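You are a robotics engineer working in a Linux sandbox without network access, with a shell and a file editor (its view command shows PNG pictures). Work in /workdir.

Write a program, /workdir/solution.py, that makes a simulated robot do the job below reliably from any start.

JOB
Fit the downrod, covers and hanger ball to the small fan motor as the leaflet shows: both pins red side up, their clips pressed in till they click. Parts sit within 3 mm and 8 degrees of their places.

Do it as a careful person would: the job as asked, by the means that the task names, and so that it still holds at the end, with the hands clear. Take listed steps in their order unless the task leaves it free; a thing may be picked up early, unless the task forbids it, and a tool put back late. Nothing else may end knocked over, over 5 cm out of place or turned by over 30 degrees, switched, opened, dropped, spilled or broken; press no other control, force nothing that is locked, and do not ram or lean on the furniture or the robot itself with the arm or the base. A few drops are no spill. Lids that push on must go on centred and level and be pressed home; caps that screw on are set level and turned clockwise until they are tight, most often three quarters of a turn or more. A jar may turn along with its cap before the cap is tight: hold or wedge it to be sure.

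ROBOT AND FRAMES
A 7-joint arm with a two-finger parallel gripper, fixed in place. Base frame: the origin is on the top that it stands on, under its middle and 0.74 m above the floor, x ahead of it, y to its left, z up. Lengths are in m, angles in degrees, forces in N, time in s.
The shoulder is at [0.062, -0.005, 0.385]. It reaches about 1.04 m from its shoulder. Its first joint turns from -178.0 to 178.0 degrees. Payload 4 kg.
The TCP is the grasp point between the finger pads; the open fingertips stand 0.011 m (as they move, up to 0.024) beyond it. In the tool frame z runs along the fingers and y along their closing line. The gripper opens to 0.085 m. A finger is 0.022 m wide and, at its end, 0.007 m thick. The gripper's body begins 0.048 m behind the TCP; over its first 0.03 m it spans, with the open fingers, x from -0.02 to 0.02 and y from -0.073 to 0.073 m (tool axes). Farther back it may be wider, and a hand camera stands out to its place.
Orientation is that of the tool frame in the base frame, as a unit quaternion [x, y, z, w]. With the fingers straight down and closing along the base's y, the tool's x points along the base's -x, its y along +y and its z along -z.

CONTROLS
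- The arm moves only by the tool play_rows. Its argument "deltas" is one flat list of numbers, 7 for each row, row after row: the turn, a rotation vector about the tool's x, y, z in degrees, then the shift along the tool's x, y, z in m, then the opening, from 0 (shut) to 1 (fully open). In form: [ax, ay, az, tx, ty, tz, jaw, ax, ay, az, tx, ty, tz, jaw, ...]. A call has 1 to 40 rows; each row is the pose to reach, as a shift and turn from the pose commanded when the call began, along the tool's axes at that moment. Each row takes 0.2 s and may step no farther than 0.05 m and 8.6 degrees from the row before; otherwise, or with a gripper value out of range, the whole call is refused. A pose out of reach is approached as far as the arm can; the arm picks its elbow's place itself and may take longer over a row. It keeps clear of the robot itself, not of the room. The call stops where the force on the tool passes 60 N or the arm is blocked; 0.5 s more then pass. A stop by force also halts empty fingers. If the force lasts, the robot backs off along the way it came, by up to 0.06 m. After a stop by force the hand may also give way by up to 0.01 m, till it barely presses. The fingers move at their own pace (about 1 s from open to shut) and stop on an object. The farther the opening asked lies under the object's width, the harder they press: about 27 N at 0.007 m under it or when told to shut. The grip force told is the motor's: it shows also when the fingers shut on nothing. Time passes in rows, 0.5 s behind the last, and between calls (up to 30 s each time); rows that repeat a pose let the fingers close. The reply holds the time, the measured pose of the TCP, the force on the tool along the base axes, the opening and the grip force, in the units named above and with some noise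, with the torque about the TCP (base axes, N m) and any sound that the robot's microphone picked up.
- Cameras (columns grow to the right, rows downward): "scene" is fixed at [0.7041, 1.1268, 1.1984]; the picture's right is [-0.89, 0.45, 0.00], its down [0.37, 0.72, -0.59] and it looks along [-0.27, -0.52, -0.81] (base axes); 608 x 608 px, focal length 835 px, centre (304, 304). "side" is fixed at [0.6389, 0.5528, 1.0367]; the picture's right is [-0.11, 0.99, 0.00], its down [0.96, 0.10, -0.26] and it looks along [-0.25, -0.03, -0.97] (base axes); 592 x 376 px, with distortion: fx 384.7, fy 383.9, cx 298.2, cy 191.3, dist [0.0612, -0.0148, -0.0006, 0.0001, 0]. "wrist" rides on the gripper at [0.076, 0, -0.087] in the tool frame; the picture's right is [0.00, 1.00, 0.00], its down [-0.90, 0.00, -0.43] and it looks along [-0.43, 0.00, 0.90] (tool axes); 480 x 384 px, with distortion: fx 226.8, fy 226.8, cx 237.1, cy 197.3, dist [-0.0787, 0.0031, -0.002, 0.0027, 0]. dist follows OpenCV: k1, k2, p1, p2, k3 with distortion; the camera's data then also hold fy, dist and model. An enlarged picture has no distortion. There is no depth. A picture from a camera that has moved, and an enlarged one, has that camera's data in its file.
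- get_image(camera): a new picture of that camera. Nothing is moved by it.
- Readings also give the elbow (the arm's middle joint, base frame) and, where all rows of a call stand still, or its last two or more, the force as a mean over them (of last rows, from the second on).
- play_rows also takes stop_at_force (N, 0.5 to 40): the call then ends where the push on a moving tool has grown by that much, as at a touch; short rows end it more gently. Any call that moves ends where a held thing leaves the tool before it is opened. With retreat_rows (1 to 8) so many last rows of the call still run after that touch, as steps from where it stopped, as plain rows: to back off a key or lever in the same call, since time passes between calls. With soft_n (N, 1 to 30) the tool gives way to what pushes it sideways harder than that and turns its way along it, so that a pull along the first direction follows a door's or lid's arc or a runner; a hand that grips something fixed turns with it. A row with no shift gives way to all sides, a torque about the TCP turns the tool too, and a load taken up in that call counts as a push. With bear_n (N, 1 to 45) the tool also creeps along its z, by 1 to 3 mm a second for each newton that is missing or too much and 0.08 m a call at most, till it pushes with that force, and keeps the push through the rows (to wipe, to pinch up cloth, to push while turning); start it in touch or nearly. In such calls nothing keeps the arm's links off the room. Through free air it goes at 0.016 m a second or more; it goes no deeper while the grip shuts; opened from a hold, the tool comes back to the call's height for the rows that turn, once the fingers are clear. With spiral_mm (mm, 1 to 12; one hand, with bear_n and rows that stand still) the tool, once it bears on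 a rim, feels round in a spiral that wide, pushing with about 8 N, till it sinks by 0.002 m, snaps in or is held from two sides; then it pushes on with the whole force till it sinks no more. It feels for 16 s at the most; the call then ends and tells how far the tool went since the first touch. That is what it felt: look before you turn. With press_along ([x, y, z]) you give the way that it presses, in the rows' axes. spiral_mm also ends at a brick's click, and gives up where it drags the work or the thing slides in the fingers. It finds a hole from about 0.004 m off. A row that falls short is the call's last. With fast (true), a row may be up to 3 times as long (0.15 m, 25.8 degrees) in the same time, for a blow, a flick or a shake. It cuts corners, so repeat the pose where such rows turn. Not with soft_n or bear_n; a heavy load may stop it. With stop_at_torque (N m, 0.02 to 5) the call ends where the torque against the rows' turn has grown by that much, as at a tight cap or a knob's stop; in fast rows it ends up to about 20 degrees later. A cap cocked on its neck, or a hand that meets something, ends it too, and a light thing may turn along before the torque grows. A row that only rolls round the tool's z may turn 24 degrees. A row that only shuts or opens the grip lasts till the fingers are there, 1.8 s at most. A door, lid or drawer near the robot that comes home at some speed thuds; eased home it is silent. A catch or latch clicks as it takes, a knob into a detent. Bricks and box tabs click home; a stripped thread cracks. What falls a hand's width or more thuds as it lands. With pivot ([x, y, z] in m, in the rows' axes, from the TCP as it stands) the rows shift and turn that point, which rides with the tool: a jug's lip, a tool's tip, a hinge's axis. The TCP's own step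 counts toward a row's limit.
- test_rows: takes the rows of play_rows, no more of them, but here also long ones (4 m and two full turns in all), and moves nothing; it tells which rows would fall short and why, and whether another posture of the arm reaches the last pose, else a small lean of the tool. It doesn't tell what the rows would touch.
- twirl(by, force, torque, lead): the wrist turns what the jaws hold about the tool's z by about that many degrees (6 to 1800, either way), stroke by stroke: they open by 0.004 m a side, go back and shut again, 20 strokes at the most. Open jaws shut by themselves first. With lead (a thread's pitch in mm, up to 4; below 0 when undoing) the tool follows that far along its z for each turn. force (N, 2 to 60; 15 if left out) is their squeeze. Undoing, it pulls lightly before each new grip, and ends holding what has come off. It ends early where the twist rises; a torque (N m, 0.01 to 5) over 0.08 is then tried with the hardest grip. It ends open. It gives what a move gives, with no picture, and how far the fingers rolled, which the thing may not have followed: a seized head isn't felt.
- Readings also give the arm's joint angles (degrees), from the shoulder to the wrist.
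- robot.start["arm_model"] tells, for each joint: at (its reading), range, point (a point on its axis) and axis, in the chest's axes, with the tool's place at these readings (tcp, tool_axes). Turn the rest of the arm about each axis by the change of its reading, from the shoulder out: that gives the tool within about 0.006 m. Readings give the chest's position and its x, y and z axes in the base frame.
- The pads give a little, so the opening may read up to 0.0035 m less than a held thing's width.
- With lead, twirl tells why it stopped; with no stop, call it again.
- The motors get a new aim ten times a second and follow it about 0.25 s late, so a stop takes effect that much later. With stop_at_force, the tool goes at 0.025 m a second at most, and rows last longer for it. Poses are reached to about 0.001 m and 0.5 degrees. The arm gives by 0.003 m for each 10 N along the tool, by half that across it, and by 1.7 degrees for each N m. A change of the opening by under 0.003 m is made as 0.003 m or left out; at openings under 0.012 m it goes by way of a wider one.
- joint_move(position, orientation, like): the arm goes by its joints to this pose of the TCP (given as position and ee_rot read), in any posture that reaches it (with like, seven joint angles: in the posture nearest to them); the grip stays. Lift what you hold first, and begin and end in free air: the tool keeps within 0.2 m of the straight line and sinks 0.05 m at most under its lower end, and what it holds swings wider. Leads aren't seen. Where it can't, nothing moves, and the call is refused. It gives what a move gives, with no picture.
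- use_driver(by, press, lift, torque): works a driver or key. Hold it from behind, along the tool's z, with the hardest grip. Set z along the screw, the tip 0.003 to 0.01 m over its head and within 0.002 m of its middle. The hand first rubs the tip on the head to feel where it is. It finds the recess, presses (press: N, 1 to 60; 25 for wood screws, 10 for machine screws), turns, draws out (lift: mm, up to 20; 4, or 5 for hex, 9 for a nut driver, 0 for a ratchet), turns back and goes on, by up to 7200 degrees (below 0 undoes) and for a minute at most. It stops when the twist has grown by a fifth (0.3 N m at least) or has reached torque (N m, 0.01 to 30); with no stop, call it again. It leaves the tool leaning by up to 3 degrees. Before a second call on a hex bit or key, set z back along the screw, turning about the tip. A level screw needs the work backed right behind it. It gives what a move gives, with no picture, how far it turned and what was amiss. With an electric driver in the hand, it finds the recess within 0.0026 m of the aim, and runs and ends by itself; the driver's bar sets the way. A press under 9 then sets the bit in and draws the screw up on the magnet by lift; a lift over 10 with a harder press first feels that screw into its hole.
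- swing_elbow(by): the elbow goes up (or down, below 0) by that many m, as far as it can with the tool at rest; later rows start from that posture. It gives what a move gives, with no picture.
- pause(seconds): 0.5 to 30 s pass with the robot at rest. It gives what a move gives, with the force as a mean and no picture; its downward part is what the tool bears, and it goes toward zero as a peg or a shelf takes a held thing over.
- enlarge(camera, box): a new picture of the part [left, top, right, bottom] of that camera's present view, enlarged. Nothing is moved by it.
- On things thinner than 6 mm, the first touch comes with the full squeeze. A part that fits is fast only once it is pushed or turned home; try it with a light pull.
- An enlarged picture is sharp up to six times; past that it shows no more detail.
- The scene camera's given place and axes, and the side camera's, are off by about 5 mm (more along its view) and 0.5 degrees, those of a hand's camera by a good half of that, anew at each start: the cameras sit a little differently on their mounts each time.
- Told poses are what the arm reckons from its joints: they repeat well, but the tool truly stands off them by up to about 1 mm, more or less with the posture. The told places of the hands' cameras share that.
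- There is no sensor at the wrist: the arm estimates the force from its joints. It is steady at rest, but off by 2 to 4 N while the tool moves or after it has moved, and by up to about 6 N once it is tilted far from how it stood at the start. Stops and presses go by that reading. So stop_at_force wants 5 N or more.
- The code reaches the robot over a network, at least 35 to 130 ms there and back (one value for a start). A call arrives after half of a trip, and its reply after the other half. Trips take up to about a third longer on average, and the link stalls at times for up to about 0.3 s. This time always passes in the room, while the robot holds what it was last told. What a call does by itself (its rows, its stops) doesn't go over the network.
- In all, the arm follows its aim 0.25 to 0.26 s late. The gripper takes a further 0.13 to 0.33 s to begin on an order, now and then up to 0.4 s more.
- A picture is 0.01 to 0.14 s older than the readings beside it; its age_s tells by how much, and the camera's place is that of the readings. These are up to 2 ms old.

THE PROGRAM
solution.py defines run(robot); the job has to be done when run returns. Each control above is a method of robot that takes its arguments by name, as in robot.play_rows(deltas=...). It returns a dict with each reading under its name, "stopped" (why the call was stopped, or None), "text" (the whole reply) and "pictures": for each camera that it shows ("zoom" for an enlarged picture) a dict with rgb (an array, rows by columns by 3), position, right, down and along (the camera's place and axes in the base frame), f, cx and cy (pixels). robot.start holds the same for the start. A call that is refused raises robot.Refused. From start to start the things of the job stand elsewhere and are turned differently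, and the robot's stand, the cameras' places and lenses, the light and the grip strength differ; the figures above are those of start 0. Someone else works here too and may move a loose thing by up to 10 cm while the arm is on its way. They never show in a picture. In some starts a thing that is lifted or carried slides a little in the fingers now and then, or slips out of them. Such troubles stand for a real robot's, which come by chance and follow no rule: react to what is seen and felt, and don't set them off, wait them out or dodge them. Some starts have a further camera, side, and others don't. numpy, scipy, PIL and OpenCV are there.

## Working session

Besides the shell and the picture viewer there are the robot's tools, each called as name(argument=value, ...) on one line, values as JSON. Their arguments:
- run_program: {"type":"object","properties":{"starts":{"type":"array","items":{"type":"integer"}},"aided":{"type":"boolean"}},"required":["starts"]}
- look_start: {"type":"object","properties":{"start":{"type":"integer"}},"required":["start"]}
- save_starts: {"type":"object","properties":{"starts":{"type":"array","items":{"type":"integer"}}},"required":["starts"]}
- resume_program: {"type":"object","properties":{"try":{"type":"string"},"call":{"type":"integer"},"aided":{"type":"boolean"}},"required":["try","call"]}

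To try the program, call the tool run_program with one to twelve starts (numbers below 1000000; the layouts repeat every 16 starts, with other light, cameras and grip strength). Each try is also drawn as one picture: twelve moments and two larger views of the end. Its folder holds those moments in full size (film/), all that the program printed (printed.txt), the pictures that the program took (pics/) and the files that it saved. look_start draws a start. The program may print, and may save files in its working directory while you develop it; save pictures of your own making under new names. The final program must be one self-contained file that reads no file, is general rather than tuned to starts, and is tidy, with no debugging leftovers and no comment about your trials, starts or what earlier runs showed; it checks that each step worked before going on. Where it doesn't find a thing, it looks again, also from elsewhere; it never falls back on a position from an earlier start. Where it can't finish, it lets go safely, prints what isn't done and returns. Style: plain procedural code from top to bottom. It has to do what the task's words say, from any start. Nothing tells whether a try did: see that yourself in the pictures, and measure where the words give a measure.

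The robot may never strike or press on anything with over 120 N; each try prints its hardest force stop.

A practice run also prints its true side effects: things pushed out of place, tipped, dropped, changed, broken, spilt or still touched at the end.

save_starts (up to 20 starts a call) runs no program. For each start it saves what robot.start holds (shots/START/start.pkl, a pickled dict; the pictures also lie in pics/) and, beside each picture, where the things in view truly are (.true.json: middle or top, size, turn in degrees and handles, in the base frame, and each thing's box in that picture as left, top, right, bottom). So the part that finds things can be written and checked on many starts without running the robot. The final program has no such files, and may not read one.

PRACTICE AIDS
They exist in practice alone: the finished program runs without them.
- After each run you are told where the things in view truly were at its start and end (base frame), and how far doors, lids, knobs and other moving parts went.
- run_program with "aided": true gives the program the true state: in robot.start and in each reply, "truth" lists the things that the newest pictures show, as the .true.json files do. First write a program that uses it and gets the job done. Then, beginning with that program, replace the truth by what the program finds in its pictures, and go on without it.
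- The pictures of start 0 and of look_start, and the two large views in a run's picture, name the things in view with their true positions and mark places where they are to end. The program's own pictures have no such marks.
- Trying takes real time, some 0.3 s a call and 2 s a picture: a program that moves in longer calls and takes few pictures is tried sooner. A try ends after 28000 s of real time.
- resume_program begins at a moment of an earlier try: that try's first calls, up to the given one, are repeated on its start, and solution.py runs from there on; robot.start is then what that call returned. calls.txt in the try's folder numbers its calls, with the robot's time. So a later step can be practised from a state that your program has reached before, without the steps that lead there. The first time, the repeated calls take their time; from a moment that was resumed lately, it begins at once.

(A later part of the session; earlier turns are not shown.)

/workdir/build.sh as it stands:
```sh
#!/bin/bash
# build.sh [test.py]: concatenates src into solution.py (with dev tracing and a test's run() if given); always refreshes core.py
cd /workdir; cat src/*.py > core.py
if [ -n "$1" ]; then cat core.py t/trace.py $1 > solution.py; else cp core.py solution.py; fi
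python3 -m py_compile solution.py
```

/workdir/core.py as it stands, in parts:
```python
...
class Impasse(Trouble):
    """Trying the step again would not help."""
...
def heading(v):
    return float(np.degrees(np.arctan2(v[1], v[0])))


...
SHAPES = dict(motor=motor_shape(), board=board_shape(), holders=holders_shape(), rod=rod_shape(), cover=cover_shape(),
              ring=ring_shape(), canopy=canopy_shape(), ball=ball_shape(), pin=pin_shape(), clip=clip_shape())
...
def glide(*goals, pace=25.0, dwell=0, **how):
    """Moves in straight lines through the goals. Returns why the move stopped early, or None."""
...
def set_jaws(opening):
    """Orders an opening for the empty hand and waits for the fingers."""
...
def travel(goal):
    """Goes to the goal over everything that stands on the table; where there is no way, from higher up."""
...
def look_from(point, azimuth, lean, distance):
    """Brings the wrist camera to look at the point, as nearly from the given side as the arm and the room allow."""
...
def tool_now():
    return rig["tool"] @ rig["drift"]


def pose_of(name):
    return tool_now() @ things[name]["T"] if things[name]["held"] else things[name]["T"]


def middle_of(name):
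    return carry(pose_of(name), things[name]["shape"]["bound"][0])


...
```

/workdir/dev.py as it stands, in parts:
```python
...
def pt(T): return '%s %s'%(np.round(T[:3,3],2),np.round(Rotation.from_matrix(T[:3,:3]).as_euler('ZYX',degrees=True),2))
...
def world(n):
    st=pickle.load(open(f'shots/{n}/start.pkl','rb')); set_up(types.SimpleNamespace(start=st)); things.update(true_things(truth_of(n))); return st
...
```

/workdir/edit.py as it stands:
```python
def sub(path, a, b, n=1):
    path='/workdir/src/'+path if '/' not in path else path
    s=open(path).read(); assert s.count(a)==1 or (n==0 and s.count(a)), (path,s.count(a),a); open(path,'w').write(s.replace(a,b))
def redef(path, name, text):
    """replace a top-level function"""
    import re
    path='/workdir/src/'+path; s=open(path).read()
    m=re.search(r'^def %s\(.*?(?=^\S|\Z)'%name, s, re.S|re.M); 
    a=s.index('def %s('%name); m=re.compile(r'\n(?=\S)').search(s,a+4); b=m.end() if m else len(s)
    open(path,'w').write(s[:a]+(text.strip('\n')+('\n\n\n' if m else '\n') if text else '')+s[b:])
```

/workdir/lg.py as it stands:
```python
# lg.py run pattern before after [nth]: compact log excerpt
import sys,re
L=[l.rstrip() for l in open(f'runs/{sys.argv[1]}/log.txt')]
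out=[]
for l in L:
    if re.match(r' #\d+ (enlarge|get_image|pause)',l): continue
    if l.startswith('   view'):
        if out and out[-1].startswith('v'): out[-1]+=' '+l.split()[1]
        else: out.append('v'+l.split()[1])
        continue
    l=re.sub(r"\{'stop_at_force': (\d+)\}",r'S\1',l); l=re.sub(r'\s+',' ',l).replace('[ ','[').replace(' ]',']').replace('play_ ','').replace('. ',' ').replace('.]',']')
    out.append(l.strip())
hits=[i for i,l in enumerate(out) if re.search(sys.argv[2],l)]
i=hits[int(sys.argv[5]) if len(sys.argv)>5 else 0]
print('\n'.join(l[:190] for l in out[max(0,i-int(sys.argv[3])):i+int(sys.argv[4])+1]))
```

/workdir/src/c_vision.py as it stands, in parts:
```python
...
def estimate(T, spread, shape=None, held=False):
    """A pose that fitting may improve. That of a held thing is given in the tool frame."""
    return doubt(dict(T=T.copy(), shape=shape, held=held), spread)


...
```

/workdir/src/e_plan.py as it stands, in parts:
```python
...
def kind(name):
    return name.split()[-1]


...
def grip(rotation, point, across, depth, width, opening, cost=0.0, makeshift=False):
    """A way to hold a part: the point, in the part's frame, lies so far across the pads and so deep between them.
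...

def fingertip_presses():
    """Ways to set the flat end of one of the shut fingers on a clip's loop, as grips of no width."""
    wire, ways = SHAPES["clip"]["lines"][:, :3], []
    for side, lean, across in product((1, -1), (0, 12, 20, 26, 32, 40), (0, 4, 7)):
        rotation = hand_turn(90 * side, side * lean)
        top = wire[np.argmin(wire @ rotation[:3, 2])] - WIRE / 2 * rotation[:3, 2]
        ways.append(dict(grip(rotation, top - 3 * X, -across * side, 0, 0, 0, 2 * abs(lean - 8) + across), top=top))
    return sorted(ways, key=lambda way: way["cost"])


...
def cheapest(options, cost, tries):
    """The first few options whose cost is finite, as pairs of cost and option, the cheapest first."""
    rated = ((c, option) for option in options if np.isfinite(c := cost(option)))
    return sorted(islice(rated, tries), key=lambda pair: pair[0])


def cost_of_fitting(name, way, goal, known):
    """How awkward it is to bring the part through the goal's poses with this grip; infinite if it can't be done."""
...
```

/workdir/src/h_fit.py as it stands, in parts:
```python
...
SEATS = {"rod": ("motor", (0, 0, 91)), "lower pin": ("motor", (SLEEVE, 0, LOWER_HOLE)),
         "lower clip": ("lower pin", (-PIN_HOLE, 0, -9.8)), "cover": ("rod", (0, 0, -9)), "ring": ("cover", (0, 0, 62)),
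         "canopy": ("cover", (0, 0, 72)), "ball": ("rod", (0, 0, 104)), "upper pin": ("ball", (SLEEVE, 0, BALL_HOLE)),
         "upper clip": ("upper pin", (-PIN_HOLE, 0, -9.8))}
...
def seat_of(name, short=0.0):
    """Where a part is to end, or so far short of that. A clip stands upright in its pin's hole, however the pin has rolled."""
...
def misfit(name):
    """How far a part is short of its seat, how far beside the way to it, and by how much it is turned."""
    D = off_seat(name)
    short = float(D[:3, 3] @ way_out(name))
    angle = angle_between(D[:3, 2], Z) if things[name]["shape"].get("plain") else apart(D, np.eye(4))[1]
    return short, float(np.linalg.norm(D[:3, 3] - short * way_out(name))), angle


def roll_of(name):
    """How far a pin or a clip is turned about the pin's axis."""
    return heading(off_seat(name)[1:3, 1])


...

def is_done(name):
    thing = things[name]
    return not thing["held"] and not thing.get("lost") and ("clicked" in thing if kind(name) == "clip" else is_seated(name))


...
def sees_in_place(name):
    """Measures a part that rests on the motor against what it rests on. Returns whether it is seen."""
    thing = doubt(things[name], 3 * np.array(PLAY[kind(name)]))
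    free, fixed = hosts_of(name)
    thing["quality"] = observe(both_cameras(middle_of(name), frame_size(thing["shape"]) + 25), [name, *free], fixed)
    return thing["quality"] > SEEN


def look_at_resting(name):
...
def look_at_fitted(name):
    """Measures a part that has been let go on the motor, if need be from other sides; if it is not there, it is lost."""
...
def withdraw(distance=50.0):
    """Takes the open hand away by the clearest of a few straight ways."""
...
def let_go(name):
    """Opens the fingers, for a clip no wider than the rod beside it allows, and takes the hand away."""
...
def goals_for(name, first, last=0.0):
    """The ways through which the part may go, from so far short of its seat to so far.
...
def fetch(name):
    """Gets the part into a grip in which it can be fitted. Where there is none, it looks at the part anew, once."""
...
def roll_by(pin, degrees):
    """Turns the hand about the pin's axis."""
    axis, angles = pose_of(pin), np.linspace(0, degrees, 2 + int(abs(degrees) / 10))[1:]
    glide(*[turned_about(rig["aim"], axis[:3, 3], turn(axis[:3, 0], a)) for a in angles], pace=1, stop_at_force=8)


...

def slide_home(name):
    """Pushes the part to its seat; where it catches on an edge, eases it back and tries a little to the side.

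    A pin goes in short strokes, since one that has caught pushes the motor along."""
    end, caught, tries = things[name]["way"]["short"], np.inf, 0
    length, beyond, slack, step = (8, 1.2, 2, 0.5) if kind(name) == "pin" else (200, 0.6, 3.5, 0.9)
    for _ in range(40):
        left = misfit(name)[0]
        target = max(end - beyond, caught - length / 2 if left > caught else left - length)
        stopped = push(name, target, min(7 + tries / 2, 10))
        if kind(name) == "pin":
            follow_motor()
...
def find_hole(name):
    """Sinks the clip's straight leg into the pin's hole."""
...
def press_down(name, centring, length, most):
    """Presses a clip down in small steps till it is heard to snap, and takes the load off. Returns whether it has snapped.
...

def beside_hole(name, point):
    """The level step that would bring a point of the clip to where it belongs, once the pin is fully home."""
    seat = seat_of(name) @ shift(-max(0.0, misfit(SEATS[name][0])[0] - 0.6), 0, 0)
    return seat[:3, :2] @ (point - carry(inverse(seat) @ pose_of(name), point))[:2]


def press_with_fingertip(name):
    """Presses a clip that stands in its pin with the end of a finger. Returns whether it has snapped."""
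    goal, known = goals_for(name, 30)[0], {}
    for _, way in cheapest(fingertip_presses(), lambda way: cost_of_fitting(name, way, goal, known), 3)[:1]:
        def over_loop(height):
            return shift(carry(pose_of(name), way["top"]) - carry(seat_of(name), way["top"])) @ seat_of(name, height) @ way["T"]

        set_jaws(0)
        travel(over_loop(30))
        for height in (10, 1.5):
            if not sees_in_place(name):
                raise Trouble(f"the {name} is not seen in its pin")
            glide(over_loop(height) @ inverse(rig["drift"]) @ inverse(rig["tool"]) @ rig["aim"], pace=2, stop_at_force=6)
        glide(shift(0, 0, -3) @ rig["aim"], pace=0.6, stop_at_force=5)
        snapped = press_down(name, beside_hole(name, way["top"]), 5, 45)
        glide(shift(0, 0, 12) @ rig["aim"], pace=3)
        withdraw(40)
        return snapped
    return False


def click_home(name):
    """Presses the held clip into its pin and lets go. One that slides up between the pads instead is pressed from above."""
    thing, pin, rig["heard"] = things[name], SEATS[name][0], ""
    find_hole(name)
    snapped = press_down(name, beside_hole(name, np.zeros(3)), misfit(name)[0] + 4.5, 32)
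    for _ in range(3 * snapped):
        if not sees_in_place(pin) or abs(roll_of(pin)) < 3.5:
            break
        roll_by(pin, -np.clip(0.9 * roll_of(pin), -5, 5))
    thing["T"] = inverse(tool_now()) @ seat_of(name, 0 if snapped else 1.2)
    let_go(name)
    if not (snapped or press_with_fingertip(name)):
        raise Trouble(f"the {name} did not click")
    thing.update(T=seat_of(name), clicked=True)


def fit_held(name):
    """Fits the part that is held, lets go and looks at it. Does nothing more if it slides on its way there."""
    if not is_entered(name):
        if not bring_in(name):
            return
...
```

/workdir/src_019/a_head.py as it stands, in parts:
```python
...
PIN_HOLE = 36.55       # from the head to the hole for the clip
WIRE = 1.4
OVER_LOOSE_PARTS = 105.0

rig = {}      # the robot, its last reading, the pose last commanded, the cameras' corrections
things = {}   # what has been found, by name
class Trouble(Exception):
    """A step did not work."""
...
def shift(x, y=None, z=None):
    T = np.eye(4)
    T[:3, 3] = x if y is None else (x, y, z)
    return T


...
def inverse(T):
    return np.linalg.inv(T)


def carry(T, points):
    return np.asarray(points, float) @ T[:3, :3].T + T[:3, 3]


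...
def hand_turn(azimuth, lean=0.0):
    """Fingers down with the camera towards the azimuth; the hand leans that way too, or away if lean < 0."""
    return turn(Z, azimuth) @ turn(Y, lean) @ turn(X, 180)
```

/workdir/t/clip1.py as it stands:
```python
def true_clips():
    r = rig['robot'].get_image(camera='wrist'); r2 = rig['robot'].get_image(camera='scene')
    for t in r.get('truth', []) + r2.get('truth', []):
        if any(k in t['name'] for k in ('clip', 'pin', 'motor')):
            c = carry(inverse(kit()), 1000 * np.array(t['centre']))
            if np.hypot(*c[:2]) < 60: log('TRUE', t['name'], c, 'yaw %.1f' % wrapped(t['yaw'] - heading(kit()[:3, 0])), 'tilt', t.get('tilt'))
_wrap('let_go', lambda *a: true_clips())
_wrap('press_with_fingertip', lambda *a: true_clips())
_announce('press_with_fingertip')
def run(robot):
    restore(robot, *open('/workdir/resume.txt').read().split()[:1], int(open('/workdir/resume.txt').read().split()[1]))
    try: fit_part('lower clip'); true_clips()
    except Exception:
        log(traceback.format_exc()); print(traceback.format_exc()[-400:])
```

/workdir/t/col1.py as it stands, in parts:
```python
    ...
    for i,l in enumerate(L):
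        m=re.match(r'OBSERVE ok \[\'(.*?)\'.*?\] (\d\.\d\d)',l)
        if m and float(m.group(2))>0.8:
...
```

```bash
cd /workdir && python3 lg.py 021_start175 ">> find_hole" 0 110 0 | grep -v "^rod ch" | sed 's/OBSERVE ok/OK/' | cut -c1-170
```

```text
>> find_hole lower clip
#244 S6 t 327.9 [-19.2 26.6 150.4] [90.1 32.2 -179.9] F [-0.3 0.9 1.2] w 1.2
v114 115
OK ['lower clip', 'lower pin', 'rod'] ['motor'] 0.95 [[0.95, 0.23], [0.95, 0.44]] drift [-0.4 -0.2 0.3] [-0.1 0 0.1]
lower clip change [0 -0.3 0.1] [-0 0.1 -0.1] now [-19.5 0.7 101.1] [-0.1 0.1 -0] misfit [4.9 0.3 0.3]
lower pin change [-0.1 0.1 -0.3] [-0.2 -0.2 -0.2] now [16.7 0.9 106] [0.1 0.2 -0.6] misfit [0.6 1 0.6]
>> press_down lower clip 9.359288590290348 32
#248 t 330.6 [-19.3 26.7 149.2] [90.1 32.2 -179.9] F [-0.4 0.9 1.8] w 1.2
#249 t 331.5 [-19.3 26.8 148.2] [90.1 32.2 -179.9] F [-0.9 0.8 1.9] w 1.2
#250 t 332.4 [-19.9 27.5 147.1] [90.1 32.2 -179.9] F [-0.1 0.9 2.3] w 1.2
#251 t 333.4 [-19.1 26.6 146.5] [90 32.3 -179.9] F [-0.6 1.3 4.3] w 1.2
#252 t 334.3 [-19.2 27.6 145.9] [90.1 32.4 -180] F [-0.6 2.3 6] w 1.2
#253 t 335.3 [-19.2 27.7 145.8] [90.1 32.4 -180] F [-0.7 2.8 6.8] w 1.2
#254 t 336.4 [-18.4 27.6 145.3] [90 32.3 179.9] F [-0.5 4.5 8.6] w 1.6
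#255 t 337.6 [-18.9 27 144.7] [90.2 32.2 -180] F [-0 4.6 9.8] w 1.6
#256 t 338.5 [-19.2 26.8 144.3] [90.3 32.2 -179.9] F [-0.2 4.8 10] w 1.2
#257 t 339.5 [-20.5 27.3 142.6] [90.3 32.2 -179.9] F [0.1 5 9.6] w 1.2
#258 t 340.6 [-18.2 27.8 141.5] [90.2 32.2 -180] F [-0.3 5.2 10.5] w 1.6
#259 t 341.8 [-18.8 27.9 141.1] [90.3 32.2 180] F [-0.1 6.5 12] w 1.2
#260 t 342.9 [-19.2 27.7 140.9] [90.3 32.1 179.8] F [-0.2 8.4 13.9] w 1.2
#261 t 344.5 [-19.5 27.5 141.2] [90.2 32.1 -179.8] F [0.3 2.6 2.2] w 1.2
#262 t 345.2 [-18.9 27.5 141.4] [90.3 32.1 -179.7] F [-0.6 2.8 2] w 1.2
>> let_go lower clip
#263 t 346.5 [-19.7 25.9 141.2] [90.2 32.1 -179.5] F [-1.8 1.8 1.6] w 5.6
#264 t 348.8 [-18.6 66 172.2] [90.3 32.1 -179.6] F [0.2 1.5 0.2] w 6.0
TRUE cross pin [0.4 0.2 106.9] yaw 0.1 tilt 2
TRUE spring clip [-19.6 4.2 117.9] yaw 2.1 tilt 6
TRUE small fan motor [0.4 0.2 65.9] yaw 0.1 tilt 0
TRUE cross pin [0.4 0.2 106.9] yaw 0.1 tilt 2
TRUE spring clip [-19.6 4.2 117.9] yaw 2.1 tilt 6
TRUE small fan motor [0.4 0.2 65.9] yaw 0.1 tilt 0
>> press_with_fingertip lower clip
#267 t 350.5 [-18.5 65.7 172.1] [90.3 32.1 -179.6] F [-0 1.6 0.3] w 0.0
#268 t 352.8 [-19.3 65.4 279.8] [90.1 31.9 -179.7] F [-0.2 1.2 0.5] w 0.0
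#269 joint t 354.2 [-23 24.9 280.1] [90 26.2 179.8] F [-0.1 1.1 0.5] w 0.0 [77 26 -6 105 -142 -52 -107]
#270 t 355.9 [-22.8 25.1 186.3] [90 26.2 179.9] F [0.6 2.8 0.8] w 0.0
v116 117
OK ['lower clip', 'lower pin', 'rod'] ['motor'] 0.94 [[0.89, 0.92], [0.99, 0.32]] drift [-0.3 -0.3 -0] [-0 0.1 0.1]
lower clip change [0.1 -1.8 0.2] [1.3 -0.3 -7.3] now [-19.7 -1 97.7] [1.5 -0.3 -7.3] misfit [1.3 1.8 7.5]
lower pin change [-0.2 -0.1 0.1] [-0 0.1 -0.3] now [16.5 0.8 106] [0.1 0.3 -0.9] misfit [0.4 1 1]
#274 S6 t 360.7 [-23.6 28.1 165.3] [90.2 25.9 -179.8] F [0.8 1.7 1.1] w 0.0
v118 119
OK ['lower clip', 'lower pin', 'rod'] ['motor'] 0.97 [[0.96, 0.6], [0.99, 0.31]] drift [-0.2 -0.3 -0.2] [-0.1 0.2 0.1]
lower clip change [-0.1 0.3 0] [0.4 0.3 0.6] now [-19.8 -0.7 97.7] [1.9 0.1 -6.7] misfit [1.3 1.5 6.9]
lower pin change [0 -0.1 0] [-0.2 -0 -0.4] now [16.5 0.7 106] [-0.1 0.3 -1.4] misfit [0.4 1 1.4]
#278 S6 t 364.1 [-22.9 27.9 156.8] [90 26.2 179.9] F [1.1 1 1] w 0.0
#279 S5 t 365.8 [-22.1 27.7 153.6] [90 26.2 179.8] F [1.1 1.4 1.8] w 0.0
>> press_down lower clip 5 45
#280 t 367.4 [-22.1 24.8 153.5] [89.9 26.2 179.7] F [0.7 2 3.3] w 0.0
#281 t 368.3 [-22.2 25.1 153] [90 26.2 179.8] F [0.6 2.1 3.8] w 0.0
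#282 t 369.3 [-21.4 24.6 152.4] [89.9 26.4 179.7] F [0.3 2.7 5.6] w 0.0
#283 t 370.2 [-22.6 23.7 149] [90 26.2 179.8] F [0.8 1.3 1.3] w 0.0
#284 t 371.4 [-21.7 24.4 148] [90 26.2 179.8] F [0.8 1.4 1.1] w 0.0
#285 t 372.1 [-21.7 24.4 148.1] [90 26.2 179.8] F [0.7 1.2 1] w 0.0
#286 t 372.9 [-21.7 24.4 148] [90 26.2 179.8] F [0.6 1.2 1] w 0.0
#287 t 374.2 [-21.9 24.6 160] [90 26.2 179.8] F [-0.1 2 0.2] w 0.0
#288 t 376.1 [-37.5 46.7 189.7] [90 26.2 179.8] F [-1 2.1 -0.2] w 0.0
TRUE cross pin [0.4 -0.8 106.9] yaw 0.1 tilt 42
TRUE spring clip [-22.6 -6.8 116.9] yaw 38.1 tilt 46
TRUE small fan motor [0.4 0.2 65.9] yaw 0.1 tilt 0
TRUE cross pin [0.4 -0.8 106.9] yaw 0.1 tilt 42
TRUE spring clip [-22.6 -6.8 116.9] yaw 38.1 tilt 46
TRUE small fan motor [0.4 0.2 65.9] yaw 0.1 tilt 0
TROUBLE the lower clip did not click
>> recover lower clip
#291 t 378.5 [-37.8 46.9 240.3] [90.1 26.2 179.7] F [0.5 1.2 0.4] w 0.0
v120 121
OK ['lower clip', 'lower pin', 'rod'] ['motor'] 0.60 [[0.65, 1.0], [0.0, 0.0]] drift [-1.1 -0.2 0.2] [-0 0.2 0.1]
lower clip change [-0.5 2.8 -1.7] [2.6 -1.8 -6] now [-20.4 1.9 95.7] [4.7 -1.4 -12.7] misfit [-0.8 1.4 13.5]
lower pin change [-0.1 0.1 -0.6] [0.5 1.1 4] now [16.4 0.7 105.5] [0.4 1.4 2.6] misfit [0.3 1.5 2.9]
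>> inspect_pin lower pin
#295 t 384.3 [-38.2 46.9 280.7] [90.1 26.2 179.7] F [-0 2.6 0.9] w 0.0
#296 joint t 388.7 [266 71.2 394.1] [-114.7 24.1 -129.5] F [-0.8 2.2 0.5] w 0.0 [72 30 -4 94 -70 6 -43]
#297 joint t 393.0 [44.1 0.2 280.1] [0.2 0.1 -179.9] F [-0.1 -0.2 0.2] w 0.0 [64 36 -2 79 1 65 24]
#298 t 394.2 [44.8 0.2 227.3] [0.2 0.1 -179.9] F [-0.8 -0.2 1.1] w 0.0
v122 123
OK ['motor'] [] 0.89 [[0.9, 0.66], [0.88, 0.77]] drift [-0.4 -0 0.1] [-0 -0 -0]
motor change [0.6 -0.9 0] [0.2 0 0] now [0.7 -0.1 -0] [0.4 0 0]
v124 125
LIKELIEST lower pin of 48 q 0.87 colour 0.82 [17.2 -0.2 106.9] [0.4 -0 40.6] cpu 3
PLAN lower pin cpu 3 None
TROUBLE there is no way to take the lower pin
Traceback (most recent call last):
File "solution.py", line 2358, in run
try: fit_part('lower clip'); true_clips()
~~~~~~~~^^^^^^^^^^^^^^
File "solution.py", line 2309, in g
r = f(*a, **k)
File "solution.py", line 2219, in fit_part
fit_part(pin)
~~~~~~~~^^^^^
File "solution.py", line 2309, in g
r = f(*a, **k)
File "solution.py", line 2222, in fit_part
fetch(name)
~~~~~^^^^^^
File "solution.py", line 1985, in fetch
raise Impasse(f"there is no way to take the {name}")
<run_path>.Impasse: there is no way to take the lower pin
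```

```bash
cd /workdir
python3 - <<'EOF'
from edit import *
redef('e_plan.py','fingertip_presses','''
def fingertip_presses():
    """Ways to set the fingertips astride the top of a clip's loop, which then can't slip aside."""
    return [grip(hand_turn(90 + 90 * side, side * lean), LOOP_TOP, -across * side, 0, 9, 9, lean + across + 6 * (side < 0))
            for lean, across, side in product((0, 5, 9, 14), (0, 4, 7), (1, -1))]
''')
sub('a_head.py','WIRE = 1.4\n','WIRE = 1.4\nLOOP_TOP = np.array([0, 3.3, 39.6])   # where the fingertips bear on a clip\n')
redef('h_fit.py','press_with_fingertip','''
def press_from_above(name):
    """Presses a clip that stands in its pin with the fingertips. Returns whether it has snapped."""
    goal, known = goals_for(name, 30)[0], {}
    for _, way in cheapest(fingertip_presses(), lambda way: cost_of_fitting(name, way, goal, known), 6)[:1]:
        def over_loop(height):
            return shift(carry(pose_of(name), LOOP_TOP) - carry(seat_of(name), LOOP_TOP)) @ seat_of(name, height) @ way["T"]

        set_jaws(way["opening"])
        travel(over_loop(30))
        for height in (10, 2):
            if not sees_in_place(name):
                raise Trouble(f"the {name} is not seen in its pin")
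            glide(over_loop(height) @ inverse(tool_now()) @ rig["aim"], pace=2, stop_at_force=6)
        glide(shift(0, 0, -6) @ rig["aim"], pace=0.6, stop_at_force=5)
        snapped = press_down(name, beside_hole(name, LOOP_TOP), 4, 45)
        glide(shift(0, 0, 12) @ rig["aim"], pace=3)
        withdraw(40)
        return snapped
    return False
''')
sub('h_fit.py','press_with_fingertip(name)','press_from_above(name)')
EOF
sed -i 's/press_with_fingertip/press_from_above/g' t/clip1.py; ./build.sh t/clip1.py
cat > t/p9.py <<'EOF'
# fingertip press ways and rolled pin plans in all layouts
from dev import *
import sys
for n in range(16):
    world(n); out=[]
    for k in [k for k in things if k[:3] in ('pin','cli')]: del things[k]
    for name in SEATS:
        things[name]=estimate(seat_of(name),[1]*6,SHAPES[kind(name)])
        if kind(name)=='clip':
            goal,known=goals_for(name,30)[0],{}
            r=cheapest(fingertip_presses(),lambda w:cost_of_fitting(name,w,goal,known),6)[:1]
            out.append('%s %s'%(name,[('%.0f'%c,pt(w['T'])) for c,w in r]))
    print(n,*out)
EOF
python3 -m t.p9
```

```text
0 lower clip [('8', '[-7.82  3.3  63.41] [  0.  -9. 180.]')] upper clip [('5', '[ 0.    3.3  64.34] [  0.   0. 180.]')]
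1 lower clip [('11', '[-7.82  3.3  63.41] [  0.  -9. 180.]')] upper clip [('6', '[ 0.    3.3  64.34] [  0.   0. 180.]')]
2 lower clip [('2', '[-7.82  3.3  63.41] [180.   9. 180.]')] upper clip [('3', '[-7.    3.3  64.34] [180.   0. 180.]')]
3 lower clip [('10', '[-7.82  3.3  63.41] [  0.  -9. 180.]')] upper clip [('5', '[ 0.    3.3  64.34] [  0.   0. 180.]')]
4 lower clip [('8', '[-7.82  3.3  63.41] [  0.  -9. 180.]')] upper clip [('5', '[ 0.    3.3  64.34] [  0.   0. 180.]')]
5 lower clip [('10', '[-7.82  3.3  63.41] [  0.  -9. 180.]')] upper clip [('6', '[ 0.    3.3  64.34] [  0.   0. 180.]')]
6 lower clip [('11', '[-7.82  3.3  63.41] [  0.  -9. 180.]')] upper clip [('6', '[ 0.    3.3  64.34] [  0.   0. 180.]')]
7 lower clip [('9', '[-7.82  3.3  63.41] [  0.  -9. 180.]')] upper clip [('5', '[ 0.    3.3  64.34] [  0.   0. 180.]')]
8 lower clip [('8', '[-7.82  3.3  63.41] [  0.  -9. 180.]')] upper clip [('5', '[ 0.    3.3  64.34] [  0.   0. 180.]')]
9 lower clip [('8', '[-7.82  3.3  63.41] [  0.  -9. 180.]')] upper clip [('5', '[ 0.    3.3  64.34] [  0.   0. 180.]')]
10 lower clip [('7', '[-7.82  3.3  63.41] [  0.  -9. 180.]')] upper clip [('4', '[ 0.    3.3  64.34] [  0.   0. 180.]')]
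11 lower clip [('9', '[-7.82  3.3  63.41] [  0.  -9. 180.]')] upper clip [('5', '[ 0.    3.3  64.34] [  0.   0. 180.]')]
12 lower clip [('1', '[-12.78   3.3   61.91] [180.  14. 180.]')] upper clip [('2', '[-7.    3.3  64.34] [180.   0. 180.]')]
13 lower clip [('8', '[-7.82  3.3  63.41] [  0.  -9. 180.]')] upper clip [('5', '[ 0.    3.3  64.34] [  0.   0. 180.]')]
14 lower clip [('12', '[-7.82  3.3  63.41] [  0.  -9. 180.]')] upper clip [('7', '[ 0.    3.3  64.34] [  0.   0. 180.]')]
15 lower clip [('9', '[-7.82  3.3  63.41] [  0.  -9. 180.]')] upper clip [('5', '[ 0.    3.3  64.34] [  0.   0. 180.]')]
```

resume_program(try="019_start175", call=199, aided=true)

```text
start 175: the program ran to its end; ended at 425 s after 133 calls; force stops 0; side effects: none; picture: runs/022_start175/film.png
truly, at the start (base frame, m): short downrod middle [0.217, 0.615, 0.085], turned 115.0 degrees; cross pin middle [0.479, 0.691, 0.01], turned 155.0 degrees; coupling cover middle [0.455, 0.435, 0.053], turned 102.0 degrees; trim ring middle [0.237, 0.222, 0.014], turned 110.0 degrees; white canopy middle [0.278, 0.088, 0.035], turned 89.0 degrees; hanger ball middle [0.227, 0.715, 0.035], turned 60.0 degrees; cross pin middle [0.39, 0.697, 0.014], turned 2.0 degrees; small fan motor middle [0.282, 0.44, 0.066], turned 90.0 degrees; green kit board middle [0.312, 0.44, 0.017], turned 90.0 degrees; downrod leaflet middle [0.02, 0.475, 0.133], turned 93.0 degrees
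truly, at the end (base frame, m): short downrod middle [0.282, 0.439, 0.167], turned 90.0 degrees; cross pin middle [0.479, 0.691, 0.01], turned 155.0 degrees; coupling cover middle [0.455, 0.435, 0.053], turned 102.0 degrees; trim ring middle [0.237, 0.222, 0.014], turned 110.0 degrees; white canopy middle [0.278, 0.088, 0.035], turned 89.0 degrees; hanger ball middle [0.227, 0.715, 0.035], turned 60.0 degrees; cross pin middle [0.282, 0.44, 0.107], turned 90.0 degrees; spring clip middle [0.279, 0.42, 0.117], turned 91.0 degrees; small fan motor middle [0.282, 0.44, 0.066], turned 90.0 degrees; green kit board middle [0.312, 0.44, 0.017], turned 90.0 degrees; downrod leaflet middle [0.02, 0.475, 0.133], turned 93.0 degrees
```

```bash
cd /workdir && python3 lg.py 022_start175 ">> let_go" 0 110 0 | grep -v "^rod ch" | sed 's/OBSERVE ok/OK/' | cut -c1-170 | head -90
```

```text
>> let_go lower clip
#264 t 351.5 [-21.1 26.4 139.3] [89.8 29.6 -179.6] F [-1.6 2.6 2] w 6.4
#265 t 353.9 [-19 63 172.5] [90.2 29.1 179.9] F [-0.6 1.7 -0] w 6.4
TRUE cross pin [0.4 0.2 106.9] yaw 0.1 tilt 0
TRUE spring clip [-19.6 4.2 117.9] yaw 6.1 tilt 5
TRUE small fan motor [0.4 0.2 65.9] yaw 0.1 tilt 0
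TRUE cross pin [0.4 0.2 106.9] yaw 0.1 tilt 0
TRUE spring clip [-19.6 4.2 117.9] yaw 6.1 tilt 5
TRUE small fan motor [0.4 0.2 65.9] yaw 0.1 tilt 0
>> press_from_above lower clip
#268 t 355.9 [-19 63 171.8] [90.2 29.1 -180] F [-0.5 1.5 0.1] w 8.8
#269 t 358.4 [-20.2 63.6 280.1] [90.2 29 -180] F [0.1 1.3 1.3] w 8.8
#270 joint t 361.4 [-31.1 4.2 279.9] [0.2 -9 -179.9] F [0.2 0.6 0.6] w 8.8 [56 24 -4 103 -4 46 34]
#271 t 363.0 [-31.1 3.8 190.6] [0.2 -9 -179.9] F [-0.5 -1.3 1.3] w 8.8
v116 117
OK ['lower clip', 'lower pin', 'rod'] ['motor'] 0.94 [[0.0, 0.0], [0.94, 0.38]] drift [-0.7 -1.1 0.5] [-0 -0.2 -0]
lower clip change [-1 -1 -0.6] [6.3 1.6 -5.4] now [-20.9 -0.4 96.9] [6.5 1.6 -5.4] misfit [0.5 1.1 8.6]
lower pin change [-0.3 -0.2 -0] [-0 0.2 -1.2] now [16.3 0.6 106] [0.2 0.3 -1.6] misfit [0.3 1 1.6]
#275 S6 t 367.8 [-29.8 5.9 169.9] [0.4 -9 -180] F [-0.4 0.9 0.7] w 8.8
v118 119
OK ['lower clip', 'lower pin', 'rod'] ['motor'] 0.97 [[0.0, 0.0], [0.97, 0.36]] drift [-0.6 -1.1 0.5] [0 -0.2 -0.1]
lower clip change [-0 -0 -0.1] [-0.3 0.1 -0.2] now [-20.9 -0.5 96.8] [6.2 1.8 -5.6] misfit [0.3 1.2 8.5]
lower pin change [0 -0 -0] [-0 0.1 -0.1] now [16.3 0.6 106] [0.2 0.4 -1.7] misfit [0.3 1 1.7]
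#279 S6 t 371.3 [-31.1 7.2 161.8] [-0.1 -9.1 -180] F [0.4 1.2 -0.3] w 8.8
#280 S5 t 374.1 [-30.4 7 158.8] [-0.2 -9.3 179.8] F [0.3 1.8 1.9] w 8.8 STOP row 10: the force on the tool changed b
>> press_down lower clip 4 45
#281 t 375.7 [-30.2 3.2 158.5] [-0.2 -9.3 179.8] F [-0 1.9 3.2] w 8.8
#282 t 376.8 [-29.9 4.2 158.4] [-0.1 -9.4 179.7] F [-0.1 1.5 4.7] w 8.8
#283 t 377.8 [-29.6 3.6 157.8] [-0.1 -9.6 179.7] F [-0.3 1.2 5.9] w 8.8
#284 t 378.7 [-29.8 3.5 157.7] [-0.1 -9.6 179.6] F [-0.1 1.1 7.4] w 9.2
#285 t 379.7 [-30.1 3.5 157.5] [-0.1 -9.7 179.5] F [-0.2 0.9 9.3] w 9.2
#286 t 380.6 [-29.3 3.8 157.4] [-0.1 -9.9 179.5] F [-0.6 0.8 11.3] w 9.2
#287 t 381.8 [-29.7 3.8 157.4] [-0.1 -10 179.4] F [-0.1 0.4 12.6] w 9.2
#288 t 382.8 [-32.1 8.6 152.5] [0.1 -9.5 179.9] F [-1.5 4.7 7.6] w 10.0 {'heard': 'snap'}
#289 t 383.9 [-31.5 5.6 154] [-0 -9.3 -179.9] F [-1.9 4.4 6.3] w 9.6
#290 t 385.3 [-29.5 4 154.8] [-0 -9.2 180] F [-2.7 3.8 7.3] w 9.6
#291 t 386.8 [-29.1 2.5 163.9] [-0.2 -9.3 179.8] F [-0.8 0.8 -0] w 8.8
#292 t 388.7 [-36.1 2.9 203.2] [-0.2 -9.3 179.9] F [-0.9 0.6 0.4] w 8.8
TRUE cross pin [3.4 0.2 106.9] yaw 0.1 tilt 0
TRUE spring clip [-16.6 3.2 116.9] yaw 1.1 tilt 0
TRUE small fan motor [0.4 0.2 65.9] yaw 0.1 tilt 0
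TRUE cross pin [3.4 0.2 106.9] yaw 0.1 tilt 0
TRUE spring clip [-16.6 3.2 116.9] yaw 1.1 tilt 0
TRUE small fan motor [0.4 0.2 65.9] yaw 0.1 tilt 0
v120 121
OK ['lower clip', 'lower pin', 'rod'] ['motor'] 0.99 [[0.0, 0.0], [0.99, 0.23]] drift [-0.5 -0.9 0.7] [-0 -0.3 -0.1]
lower clip change [1.6 0.8 -0.8] [2.7 1 0.2] now [-18.7 1.2 95.7] [2.9 1 0.2] misfit [-0.1 0.6 2.9]
lower pin change [2.1 0.3 -0.3] [-0.3 -0.4 1.5] now [18.4 0.9 105.6] [-0.1 0 -0.1] misfit [2.4 1.4 0.4]
PLAN lower pin cpu 2 ('[20.9 0 16.8] [0 25 180]', 'w 12 cost -6', 'direct short 0 roll 0')
>> pick lower pin
#298 t 394.2 [-35.8 3.1 203.2] [-0.2 -9.3 179.9] F [-0.8 0.9 0.4] w 24.0
#299 t 396.5 [-36.1 2.4 309.5] [-0.2 -9.3 179.8] F [-1 0.5 0.7] w 24.0
#300 joint t 399.9 [39.6 1.3 309.9] [-0.3 24.8 179.6] F [-1.2 -0.4 -0.3] w 24.0 [70 53 0 45 8 105 20]
#301 t 401.9 [38.8 1 167.1] [-0.4 25 179.6] F [-0.6 0.9 0.9] w 24.0
v122 123
OK ['lower pin', 'rod'] ['motor'] 0.87 [[0.82, 0.62], [0.92, 0.67]] drift [-0.8 -0.9 0.3] [0 -0.1 0]
lower pin change [0.7 -0.3 0.7] [0.2 0.1 -0.8] now [19.1 0.5 106.4] [0.1 0.1 -1] misfit [3 0.6 1]
#305 S8 t 406.1 [41.3 1.2 138.1] [-0.4 25.2 179.2] F [-1 0.3 1.5] w 24.0
v124 125
OK ['lower pin', 'rod'] ['motor'] 0.80 [[0.78, 0.66], [0.87, 0.06]] drift [-0.6 -0.8 0] [0 -0.1 0]
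lower pin change [-0.4 0.1 -0.1] [-0.7 -1 3.8] now [18.6 0.6 106.3] [-0.6 -0.9 2.8] misfit [2.6 0.7 3]
#309 S8 t 410.4 [39.9 -0.8 122.8] [0.8 23.6 -177.3] F [-0.9 -1.6 0.5] w 24.0
#310 t 412.3 [40 -0.8 122.9] [0.8 23.6 -177.3] F [-1.1 -1.6 0.7] w 12.0
>> roll_upright lower pin
v126 127
OK ['lower pin', 'rod'] ['motor'] 0.84 [[0.84, 0.61], [0.86, 0.06]] drift [-0.6 -1 0.2] [0 -0.1 -0]
lower pin change [0.1 0.3 0.3] [-0.3 1.3 1] now [18.7 0.9 106.5] [-0.7 0.1 3.6] misfit [2.7 0.6 3.7]
#314 S8 t 414.9 [40.1 -0.3 123] [-0.5 23.8 179.5] F [-1.6 -1.1 0.7] w 12.0
v128 129
OK ['lower pin', 'rod'] ['motor'] 0.83 [[0.84, 0.6], [0.81, 0.06]] drift [-0.6 -1 0.1] [-0 -0.1 0]
lower pin change [0.2 0.3 0.4] [-0.2 1.5 0.9] now [18.9 0.7 106.5] [-0.6 0.4 0.6] misfit [2.8 0.5 1]
>> slide_home lower pin
#318 {'stop_at_force': 7.0} t 417.6 [37.2 -0.1 123.1] [-0.5 23.8 179.4] F [0.8 -0.9 0.8] w 12.0
v130 131
OK ['motor'] [] 0.85 [[0.83, 0.29], [0.88, 0.41]] drift [-0.6 -0.6 0.3] [0 -0.1 0]
motor change [0.1 -0.2 0] [-0.4 0 0] now [0.1 0.3 -0] [-0.2 0 0]
v132 133
OK ['lower pin', 'rod'] ['motor'] 0.84 [[0.86, 0.6], [0.79, 0.11]] drift [-0.6 -0.6 0.2] [0.1 -0.1 -0]
lower pin change [0.1 0.4 0.3] [-0.3 1.4 1.1] now [15.9 0.5 106.4] [-0.7 0.2 0.7] misfit [-0.2 0.6 0.9]
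>> let_go lower pin
#324 t 420.8 [36.6 0 122.9] [-0.6 24 179] F [-1.5 -0.7 0.5] w 24.0
#325 t 423.1 [56.7 1 168.1] [-0.6 24 179] F [-1.7 0.6 0.5] w 24.0
TRUE cross pin [0.4 0.2 106.9] yaw 0.1 tilt 0
TRUE spring clip [-19.6 3.2 116.9] yaw 1.1 tilt 0
TRUE small fan motor [0.4 0.2 65.9] yaw 0.1 tilt 0
TRUE cross pin [0.4 0.2 106.9] yaw 0.1 tilt 0
TRUE spring clip [-19.6 3.2 116.9] yaw 1.1 tilt 0
TRUE small fan motor [0.4 0.2 65.9] yaw 0.1 tilt 0
v134 135
OK ['lower pin', 'rod'] ['motor'] 0.83 [[0.78, 0.63], [0.86, 0.58]] drift [-0.7 -0.5 0.1] [0.1 -0.1 -0]
```

```bash
cd /workdir && python3 - <<'EOF'
from edit import *
redef('h_fit.py','press_down','''
def press_down(name, line, length, most):
    """Presses a clip in small steps, the tool going down through a point, till it is heard to snap. Returns whether it was.

    Under load the arm gives way to the side, which would twist the clip; each step makes up for that."""
    down, bias, rig["heard"] = -seat_of(name)[:3, 2], rig["force"], ""
    for _ in range(40):
        off = line - rig["tool"][:3, 3]
        if "snap" in rig["heard"] or np.linalg.norm(rig["force"] - bias) > most or -off @ down > length:
            break
        glide(shift(off + (1.2 - off @ down) * down) @ rig["aim"], pace=0.7)
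    return "snap" in rig["heard"]
''')
redef('h_fit.py','press_from_above','''
def press_from_above(name):
    """Presses a clip that stands in its pin home with the fingertips."""
    goal, known, seat = goals_for(name, 30)[0], {}, seat_of(name)
    ways = cheapest(fingertip_presses(), lambda way: cost_of_fitting(name, way, goal, known), 6)
    if not ways:
        raise Impasse(f"there is no way to press the {name}")

    def over_loop(height):
        return shift(carry(pose_of(name), LOOP_TOP) - carry(seat, LOOP_TOP - height * Z)) @ seat @ ways[0][1]["T"]

    look_from(middle_of(name), heading(-seat[:3, 0]), 25, 190)
    look_at_resting(name)
    set_jaws(ways[0][1]["opening"])
    travel(over_loop(30))
    for height in (10, -4):
        sees_in_place(name)
        glide(over_loop(height) @ inverse(tool_now()) @ rig["aim"], pace=2 if height > 0 else 0.7, stop_at_force=5)
    snapped = press_down(name, rig["tool"][:3, 3] + to_hole(name, LOOP_TOP), 4, 45)
    glide(shift(0, 0, 12) @ rig["tool"], pace=3)
    withdraw(40)
    if not snapped:
        raise Trouble(f"the {name} did not click")
    things[name].update(T=seat, clicked=True)
    look_at_fitted(name)
''')
redef('h_fit.py','click_home','''
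def click_home(name):
    """Presses the held clip into its pin and, if that has rolled the pin, rolls it back.

    A clip that slides up between the pads instead of clicking is left standing in the pin."""
    thing, pin = things[name], SEATS[name][0]
    find_hole(name)
    centring, down = to_hole(name, np.zeros(3)), -seat_of(name)[:3, 2]
    unloaded, line = shift(centring) @ rig["aim"], rig["tool"][:3, 3] + centring
    if press_down(name, line, misfit(name)[0] + 4.5, 32):
        thing["clicked"] = True
    glide(shift(down * ((rig["tool"][:3, 3] - line) @ down + 0.3)) @ unloaded, pace=1.5)
    off = line - rig["tool"][:3, 3]
    glide(shift(off - down * (off @ down)) @ rig["aim"], pace=0.7)
    for _ in range(3 if "clicked" in thing else 0):
        if not sees_in_place(pin) or abs(roll_of(pin)) < 3.5:
            break
        roll_by(pin, -np.clip(0.9 * roll_of(pin), -5, 5))
    thing["T"] = inverse(tool_now()) @ seat_of(name, 0 if "clicked" in thing else 1.2)
''')
sub('h_fit.py','def beside_hole(','def to_hole(')
sub('h_fit.py','''        slide_home(name)
        let_go(name)
    look_at_fitted(name)
''','''        slide_home(name)
    let_go(name)
    look_at_fitted(name)
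''')
sub('h_fit.py','''            fetch(name)
            fit_held(name)
''','''            if pin != name and stands_in_pin(name):
                press_from_above(name)
            else:
                fetch(name)
                fit_held(name)
''')
sub('h_fit.py','''def is_done(name):''','''def stands_in_pin(name):
    short, beside, angle = misfit(name)
    return not things[name]["held"] and not things[name].get("lost") and abs(short) < 4 and beside < 4 and angle < 25


def is_done(name):''')
EOF
./build.sh t/clip1.py; ls t; cat t/p7.py | head -30
```

```text
b1.py
c1.py
c2.py
cal1.py
cal2.py
cams.py
cap.py
clip1.py
clipsum.py
col1.py
col2.py
collect.py
collect2.py
collect3.py
crop.py
dbg1.py
dbg2.py
dbg3.py
dbg4.py
dbg5.py
fit1.py
fit2.py
fit3.py
fit4.py
full.py
hold.py
kit1.py
lens.pkl
mech.py
mock.py
o1.py
o2.py
o3.py
off.py
p3.py
p5.py
p6.py
p7.py
p8.py
p9.py
plan1.py
plan2.py
press.py
q1.py
q2.py
r1.py
r2.py
red1.py
red2.py
resume.py
scan1.py
smoke.py
trace.py
# planner on fallen parts at random places
import sys,core,time,warnings
from dev import *
warnings.simplefilter('ignore')
rng=np.random.default_rng(int(sys.argv[1]))
for name,ri in (('rod',1),('ball',1),('ball',2),('cover',1),('canopy',1),('upper pin',1),('upper pin',0),('lower clip',1),('ring',0)):
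  for rep in range(2):
    n=int(rng.integers(16)); world(n); K=kit()
    for a,b in (('pin 1','lower pin'),('pin 2','upper pin'),('clip 1','lower clip'),('clip 2','upper clip')): things[b]=things.pop(a)
    for m in SEATS:
        if m==name: break
        things[m]['T']=seat_of(m)
    part=kind(name); base=carry(inverse(K),things[name]['T'][:3,3])
    for _ in range(200):
        xy=np.clip(base[:2]+rng.normal(0,50,2),[-330,-170],[330,100])
        T=K@shift(*xy,9)@turn(Z,rng.uniform(0,360))@rests(part)[ri]@(turn(Z,rng.uniform(0,360)) if part in('rod','ball') else turn(X,90*rng.integers(4)) if part=='pin' else np.eye(4))
        if clearance(carry(T,SHAPES[part]['skin']),[name,'board','table'])>3: break
    things[name]['T']=T; out=[]; t=time.process_time()
    for k in range(5):
        r=choose_plan(name)
        out.append('NONE' if r is None else 'w%.0f%s'%(r[0]['width'],' done' if r[2] is None else ' tilt %.0f'%angle_between(r[2][:3,2],Z)))
        if r is None or r[2] is None: break
        things[name]['T']=r[2]
    print(name,ri,'layout',n,pt(inverse(K)@T),out,'cpu %.0f'%(time.process_time()-t),flush=True)
```

resume_program(try="019_start175", call=199, aided=true)

```text
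start 175: the program ran to its end; ended at 404 s after 103 calls; force stops 0; side effects: none; picture: runs/023_start175/film.png
truly, at the start (base frame, m): short downrod middle [0.217, 0.615, 0.085], turned 115.0 degrees; cross pin middle [0.479, 0.691, 0.01], turned 155.0 degrees; coupling cover middle [0.455, 0.435, 0.053], turned 102.0 degrees; trim ring middle [0.237, 0.222, 0.014], turned 110.0 degrees; white canopy middle [0.278, 0.088, 0.035], turned 89.0 degrees; hanger ball middle [0.227, 0.715, 0.035], turned 60.0 degrees; cross pin middle [0.39, 0.697, 0.014], turned 2.0 degrees; small fan motor middle [0.282, 0.44, 0.066], turned 90.0 degrees; green kit board middle [0.312, 0.44, 0.017], turned 90.0 degrees; downrod leaflet middle [0.02, 0.475, 0.133], turned 93.0 degrees
truly, at the end (base frame, m): short downrod middle [0.283, 0.44, 0.167], turned 90.0 degrees; cross pin middle [0.479, 0.691, 0.01], turned 155.0 degrees; coupling cover middle [0.455, 0.435, 0.053], turned 102.0 degrees; trim ring middle [0.237, 0.222, 0.014], turned 110.0 degrees; white canopy middle [0.278, 0.088, 0.035], turned 89.0 degrees; hanger ball middle [0.227, 0.715, 0.035], turned 60.0 degrees; cross pin middle [0.282, 0.44, 0.107], turned 90.0 degrees; spring clip middle [0.279, 0.42, 0.117], turned 78.0 degrees; small fan motor middle [0.282, 0.44, 0.066], turned 90.0 degrees; green kit board middle [0.312, 0.44, 0.017], turned 90.0 degrees; downrod leaflet middle [0.02, 0.475, 0.133], turned 93.0 degrees
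```

```bash
cd /workdir && python3 lg.py 023_start175 ">> let_go" 0 110 0 | grep -v "^rod ch" | sed 's/OBSERVE ok/OK/' | cut -c1-170 | head -70
```

```text
>> let_go lower clip
#263 t 347.9 [-19.3 27.2 141] [90.4 32.4 -179.8] F [-0.3 1.9 0.9] w 4.8
#264 t 350.3 [-20 65.7 170.7] [90.5 32.5 -179.7] F [-1.2 0.8 0.5] w 4.8
TRUE cross pin [0.4 0.2 106.9] yaw 0.1 tilt 5
TRUE spring clip [-19.6 4.2 117.9] yaw -3.9 tilt 9
TRUE small fan motor [0.4 0.2 65.9] yaw 0.1 tilt 0
TRUE cross pin [0.4 0.2 106.9] yaw 0.1 tilt 5
TRUE spring clip [-19.6 4.2 117.9] yaw -3.9 tilt 9
TRUE small fan motor [0.4 0.2 65.9] yaw 0.1 tilt 0
v116 117
OK ['lower clip', 'lower pin', 'rod'] ['motor'] 0.96 [[0.94, 0.94], [0.97, 0.32]] drift [-0.5 0 -0.1] [-0.1 0.1 0.1]
lower clip change [-0.1 -1.8 -0.3] [-0.2 -0.6 -9.8] now [-19.9 -1.2 97.5] [0 -0.6 -9.8] misfit [1.2 1.9 9.8]
lower pin change [-0.4 0.1 -0.2] [-0.1 -0.3 -4.3] now [16.3 0.9 106] [0.3 0.1 -4.9] misfit [0 1 4.9]
>> press_from_above lower clip
#270 t 355.3 [-20.1 65.4 280.1] [90.5 32.3 -179.9] F [-0.4 2.2 -0.6] w 4.8
#271 joint t 360.8 [-61.2 6.3 279.9] [-179.5 25 -179.9] F [0.9 1.3 0.7] w 4.8 [60 16 14 122 -42 31 -102]
#272 t 362.4 [-61.2 5.6 191.3] [-179.6 24.9 -179.8] F [0.2 0.6 0.2] w 4.8
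v118 119
OK ['lower clip', 'lower pin', 'rod'] ['motor'] 0.94 [[0.89, 0.9], [0.99, 0.33]] drift [-1 0.3 0.1] [-0 -0 0]
lower clip change [-0.3 0.1 0.6] [-3.6 1.1 0.5] now [-20.2 -1 98.1] [-3.8 -0.1 -9.3] misfit [1.5 1.5 10.1]
lower pin change [0.1 -0 0.1] [0.3 0.3 -0.8] now [16.4 0.9 106.1] [0.5 0.5 -5.7] misfit [0.1 0.9 5.7]
#276 t 365.3 [-60.9 5.6 192.1] [-179.7 25 -179.9] F [0.5 0.4 0.6] w 9.6
#277 t 368.6 [-61.2 5.6 309.8] [-179.5 25 -179.7] F [-0.8 0.4 -0.6] w 9.6
#278 joint t 376.4 [-27.4 8.4 309.9] [0.4 -8.9 -179.9] F [-1.1 1.1 0.1] w 9.6 [56 21 -4 99 -4 52 32]
#279 t 378.1 [-27.4 8.5 190.5] [0.2 -8.9 -179.9] F [0.8 0.3 0.4] w 9.6
v120 121
OK ['lower clip', 'lower pin', 'rod'] ['motor'] 0.97 [[0.94, 0.12], [0.98, 0.34]] drift [-0.4 -1 0.4] [0 -0.1 0]
lower clip change [0.8 -1.1 -0.1] [0.5 -1.3 -1.9] now [-19.5 -2.1 98.3] [-3 -1.3 -11.1] misfit [1.6 2.8 11.7]
lower pin change [0 0 -0] [0 0 -1] now [16.4 0.9 106.1] [0.5 0.5 -6.7] misfit [0.1 0.9 6.7]
#283 S5 t 382.7 [-27.2 8.4 170.8] [0.4 -9.2 179.8] F [0 -0.5 -0.4] w 9.6
v122 123
OK ['lower clip', 'lower pin', 'rod'] ['motor'] 0.96 [[0.98, 0.13], [0.95, 0.32]] drift [-0.3 -1.1 0.7] [-0 -0.2 0]
lower clip change [0.4 -0.4 -0.2] [-0.5 -0.7 -0.7] now [-19.1 -2.6 98.2] [-3.4 -2.1 -11.8] misfit [1.4 3 12.5]
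lower pin change [0.1 -0.2 0.1] [0.1 -0.1 0.9] now [16.5 0.7 106.3] [0.6 0.4 -5.8] misfit [0.2 0.7 5.8]
#287 S5 t 389.4 [-26.7 8.3 156.6] [-0.1 -9.2 179.8] F [-0.9 0.5 1.8] w 10.0
>> press_down lower clip 4 45
#288 t 391.6 [-26 4.2 157.8] [-0.2 -9.4 179.8] F [-0.3 1.9 5.1] w 10.0
#289 t 392.7 [-25.7 3.4 157.7] [-0 -9.5 179.9] F [-0.2 2.8 7.9] w 10.4
#290 t 393.9 [-26.5 2.1 157.7] [-0 -9.6 179.9] F [-0.2 3 9.3] w 10.4
#291 t 395.0 [-27.2 4 157] [-0 -9.8 179.9] F [-0 3.3 9.8] w 10.4
#292 t 396.1 [-25.7 3.4 156.9] [-0 -9.8 179.9] F [0.2 3.6 10.4] w 10.4
#293 t 397.3 [-27.8 3.1 156] [0.1 -9.8 -179.9] F [-0.6 4 13.1] w 10.4 {'heard': 'snap'}
#294 t 399.2 [-27.9 3 168.6] [0.1 -9.6 -179.9] F [0.1 0 -0.6] w 9.6
#295 t 401.2 [-48.3 10.7 201] [0.1 -9.6 -179.9] F [0.3 0.5 0.1] w 9.6
v124 125
OK ['lower clip', 'lower pin', 'rod'] ['motor'] 0.97 [[0.0, 0.0], [0.97, 0.34]] drift [-0.3 -1.2 0.8] [-0 -0.3 -0.1]
lower clip change [-0 0 -0] [-11.4 0.3 -0.3] now [-20.3 0.7 96.3] [-11.2 0.3 -0.3] misfit [-0.5 0.3 11.4]
lower pin change [-0 0 -0.1] [-0.2 0.2 3.4] now [16.5 0.7 106.1] [0.4 0.6 -2.4] misfit [0.2 0.9 2.5]
TRUE cross pin [0.4 0.2 106.9] yaw 0.1 tilt 0
TRUE spring clip [-19.6 3.2 116.9] yaw -11.9 tilt 0
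TRUE small fan motor [0.4 0.2 65.9] yaw 0.1 tilt 0
TRUE cross pin [0.4 0.2 106.9] yaw 0.1 tilt 0
TRUE spring clip [-19.6 3.2 116.9] yaw -11.9 tilt 0
TRUE small fan motor [0.4 0.2 65.9] yaw 0.1 tilt 0
DONE lower clip [-0.5 0.3 11.4] [-20.3 0.7 96.3] [-11.2 0.3 -0.3]
==== checkpoint lower clip call 300
TRUE cross pin [0.4 0.2 106.9] yaw 0.1 tilt 0
TRUE spring clip [-19.6 3.2 116.9] yaw -11.9 tilt 0
TRUE small fan motor [0.4 0.2 65.9] yaw 0.1 tilt 0
TRUE cross pin [0.4 0.2 106.9] yaw 0.1 tilt 0
TRUE spring clip [-19.6 3.2 116.9] yaw -11.9 tilt 0
TRUE small fan motor [0.4 0.2 65.9] yaw 0.1 tilt 0
```

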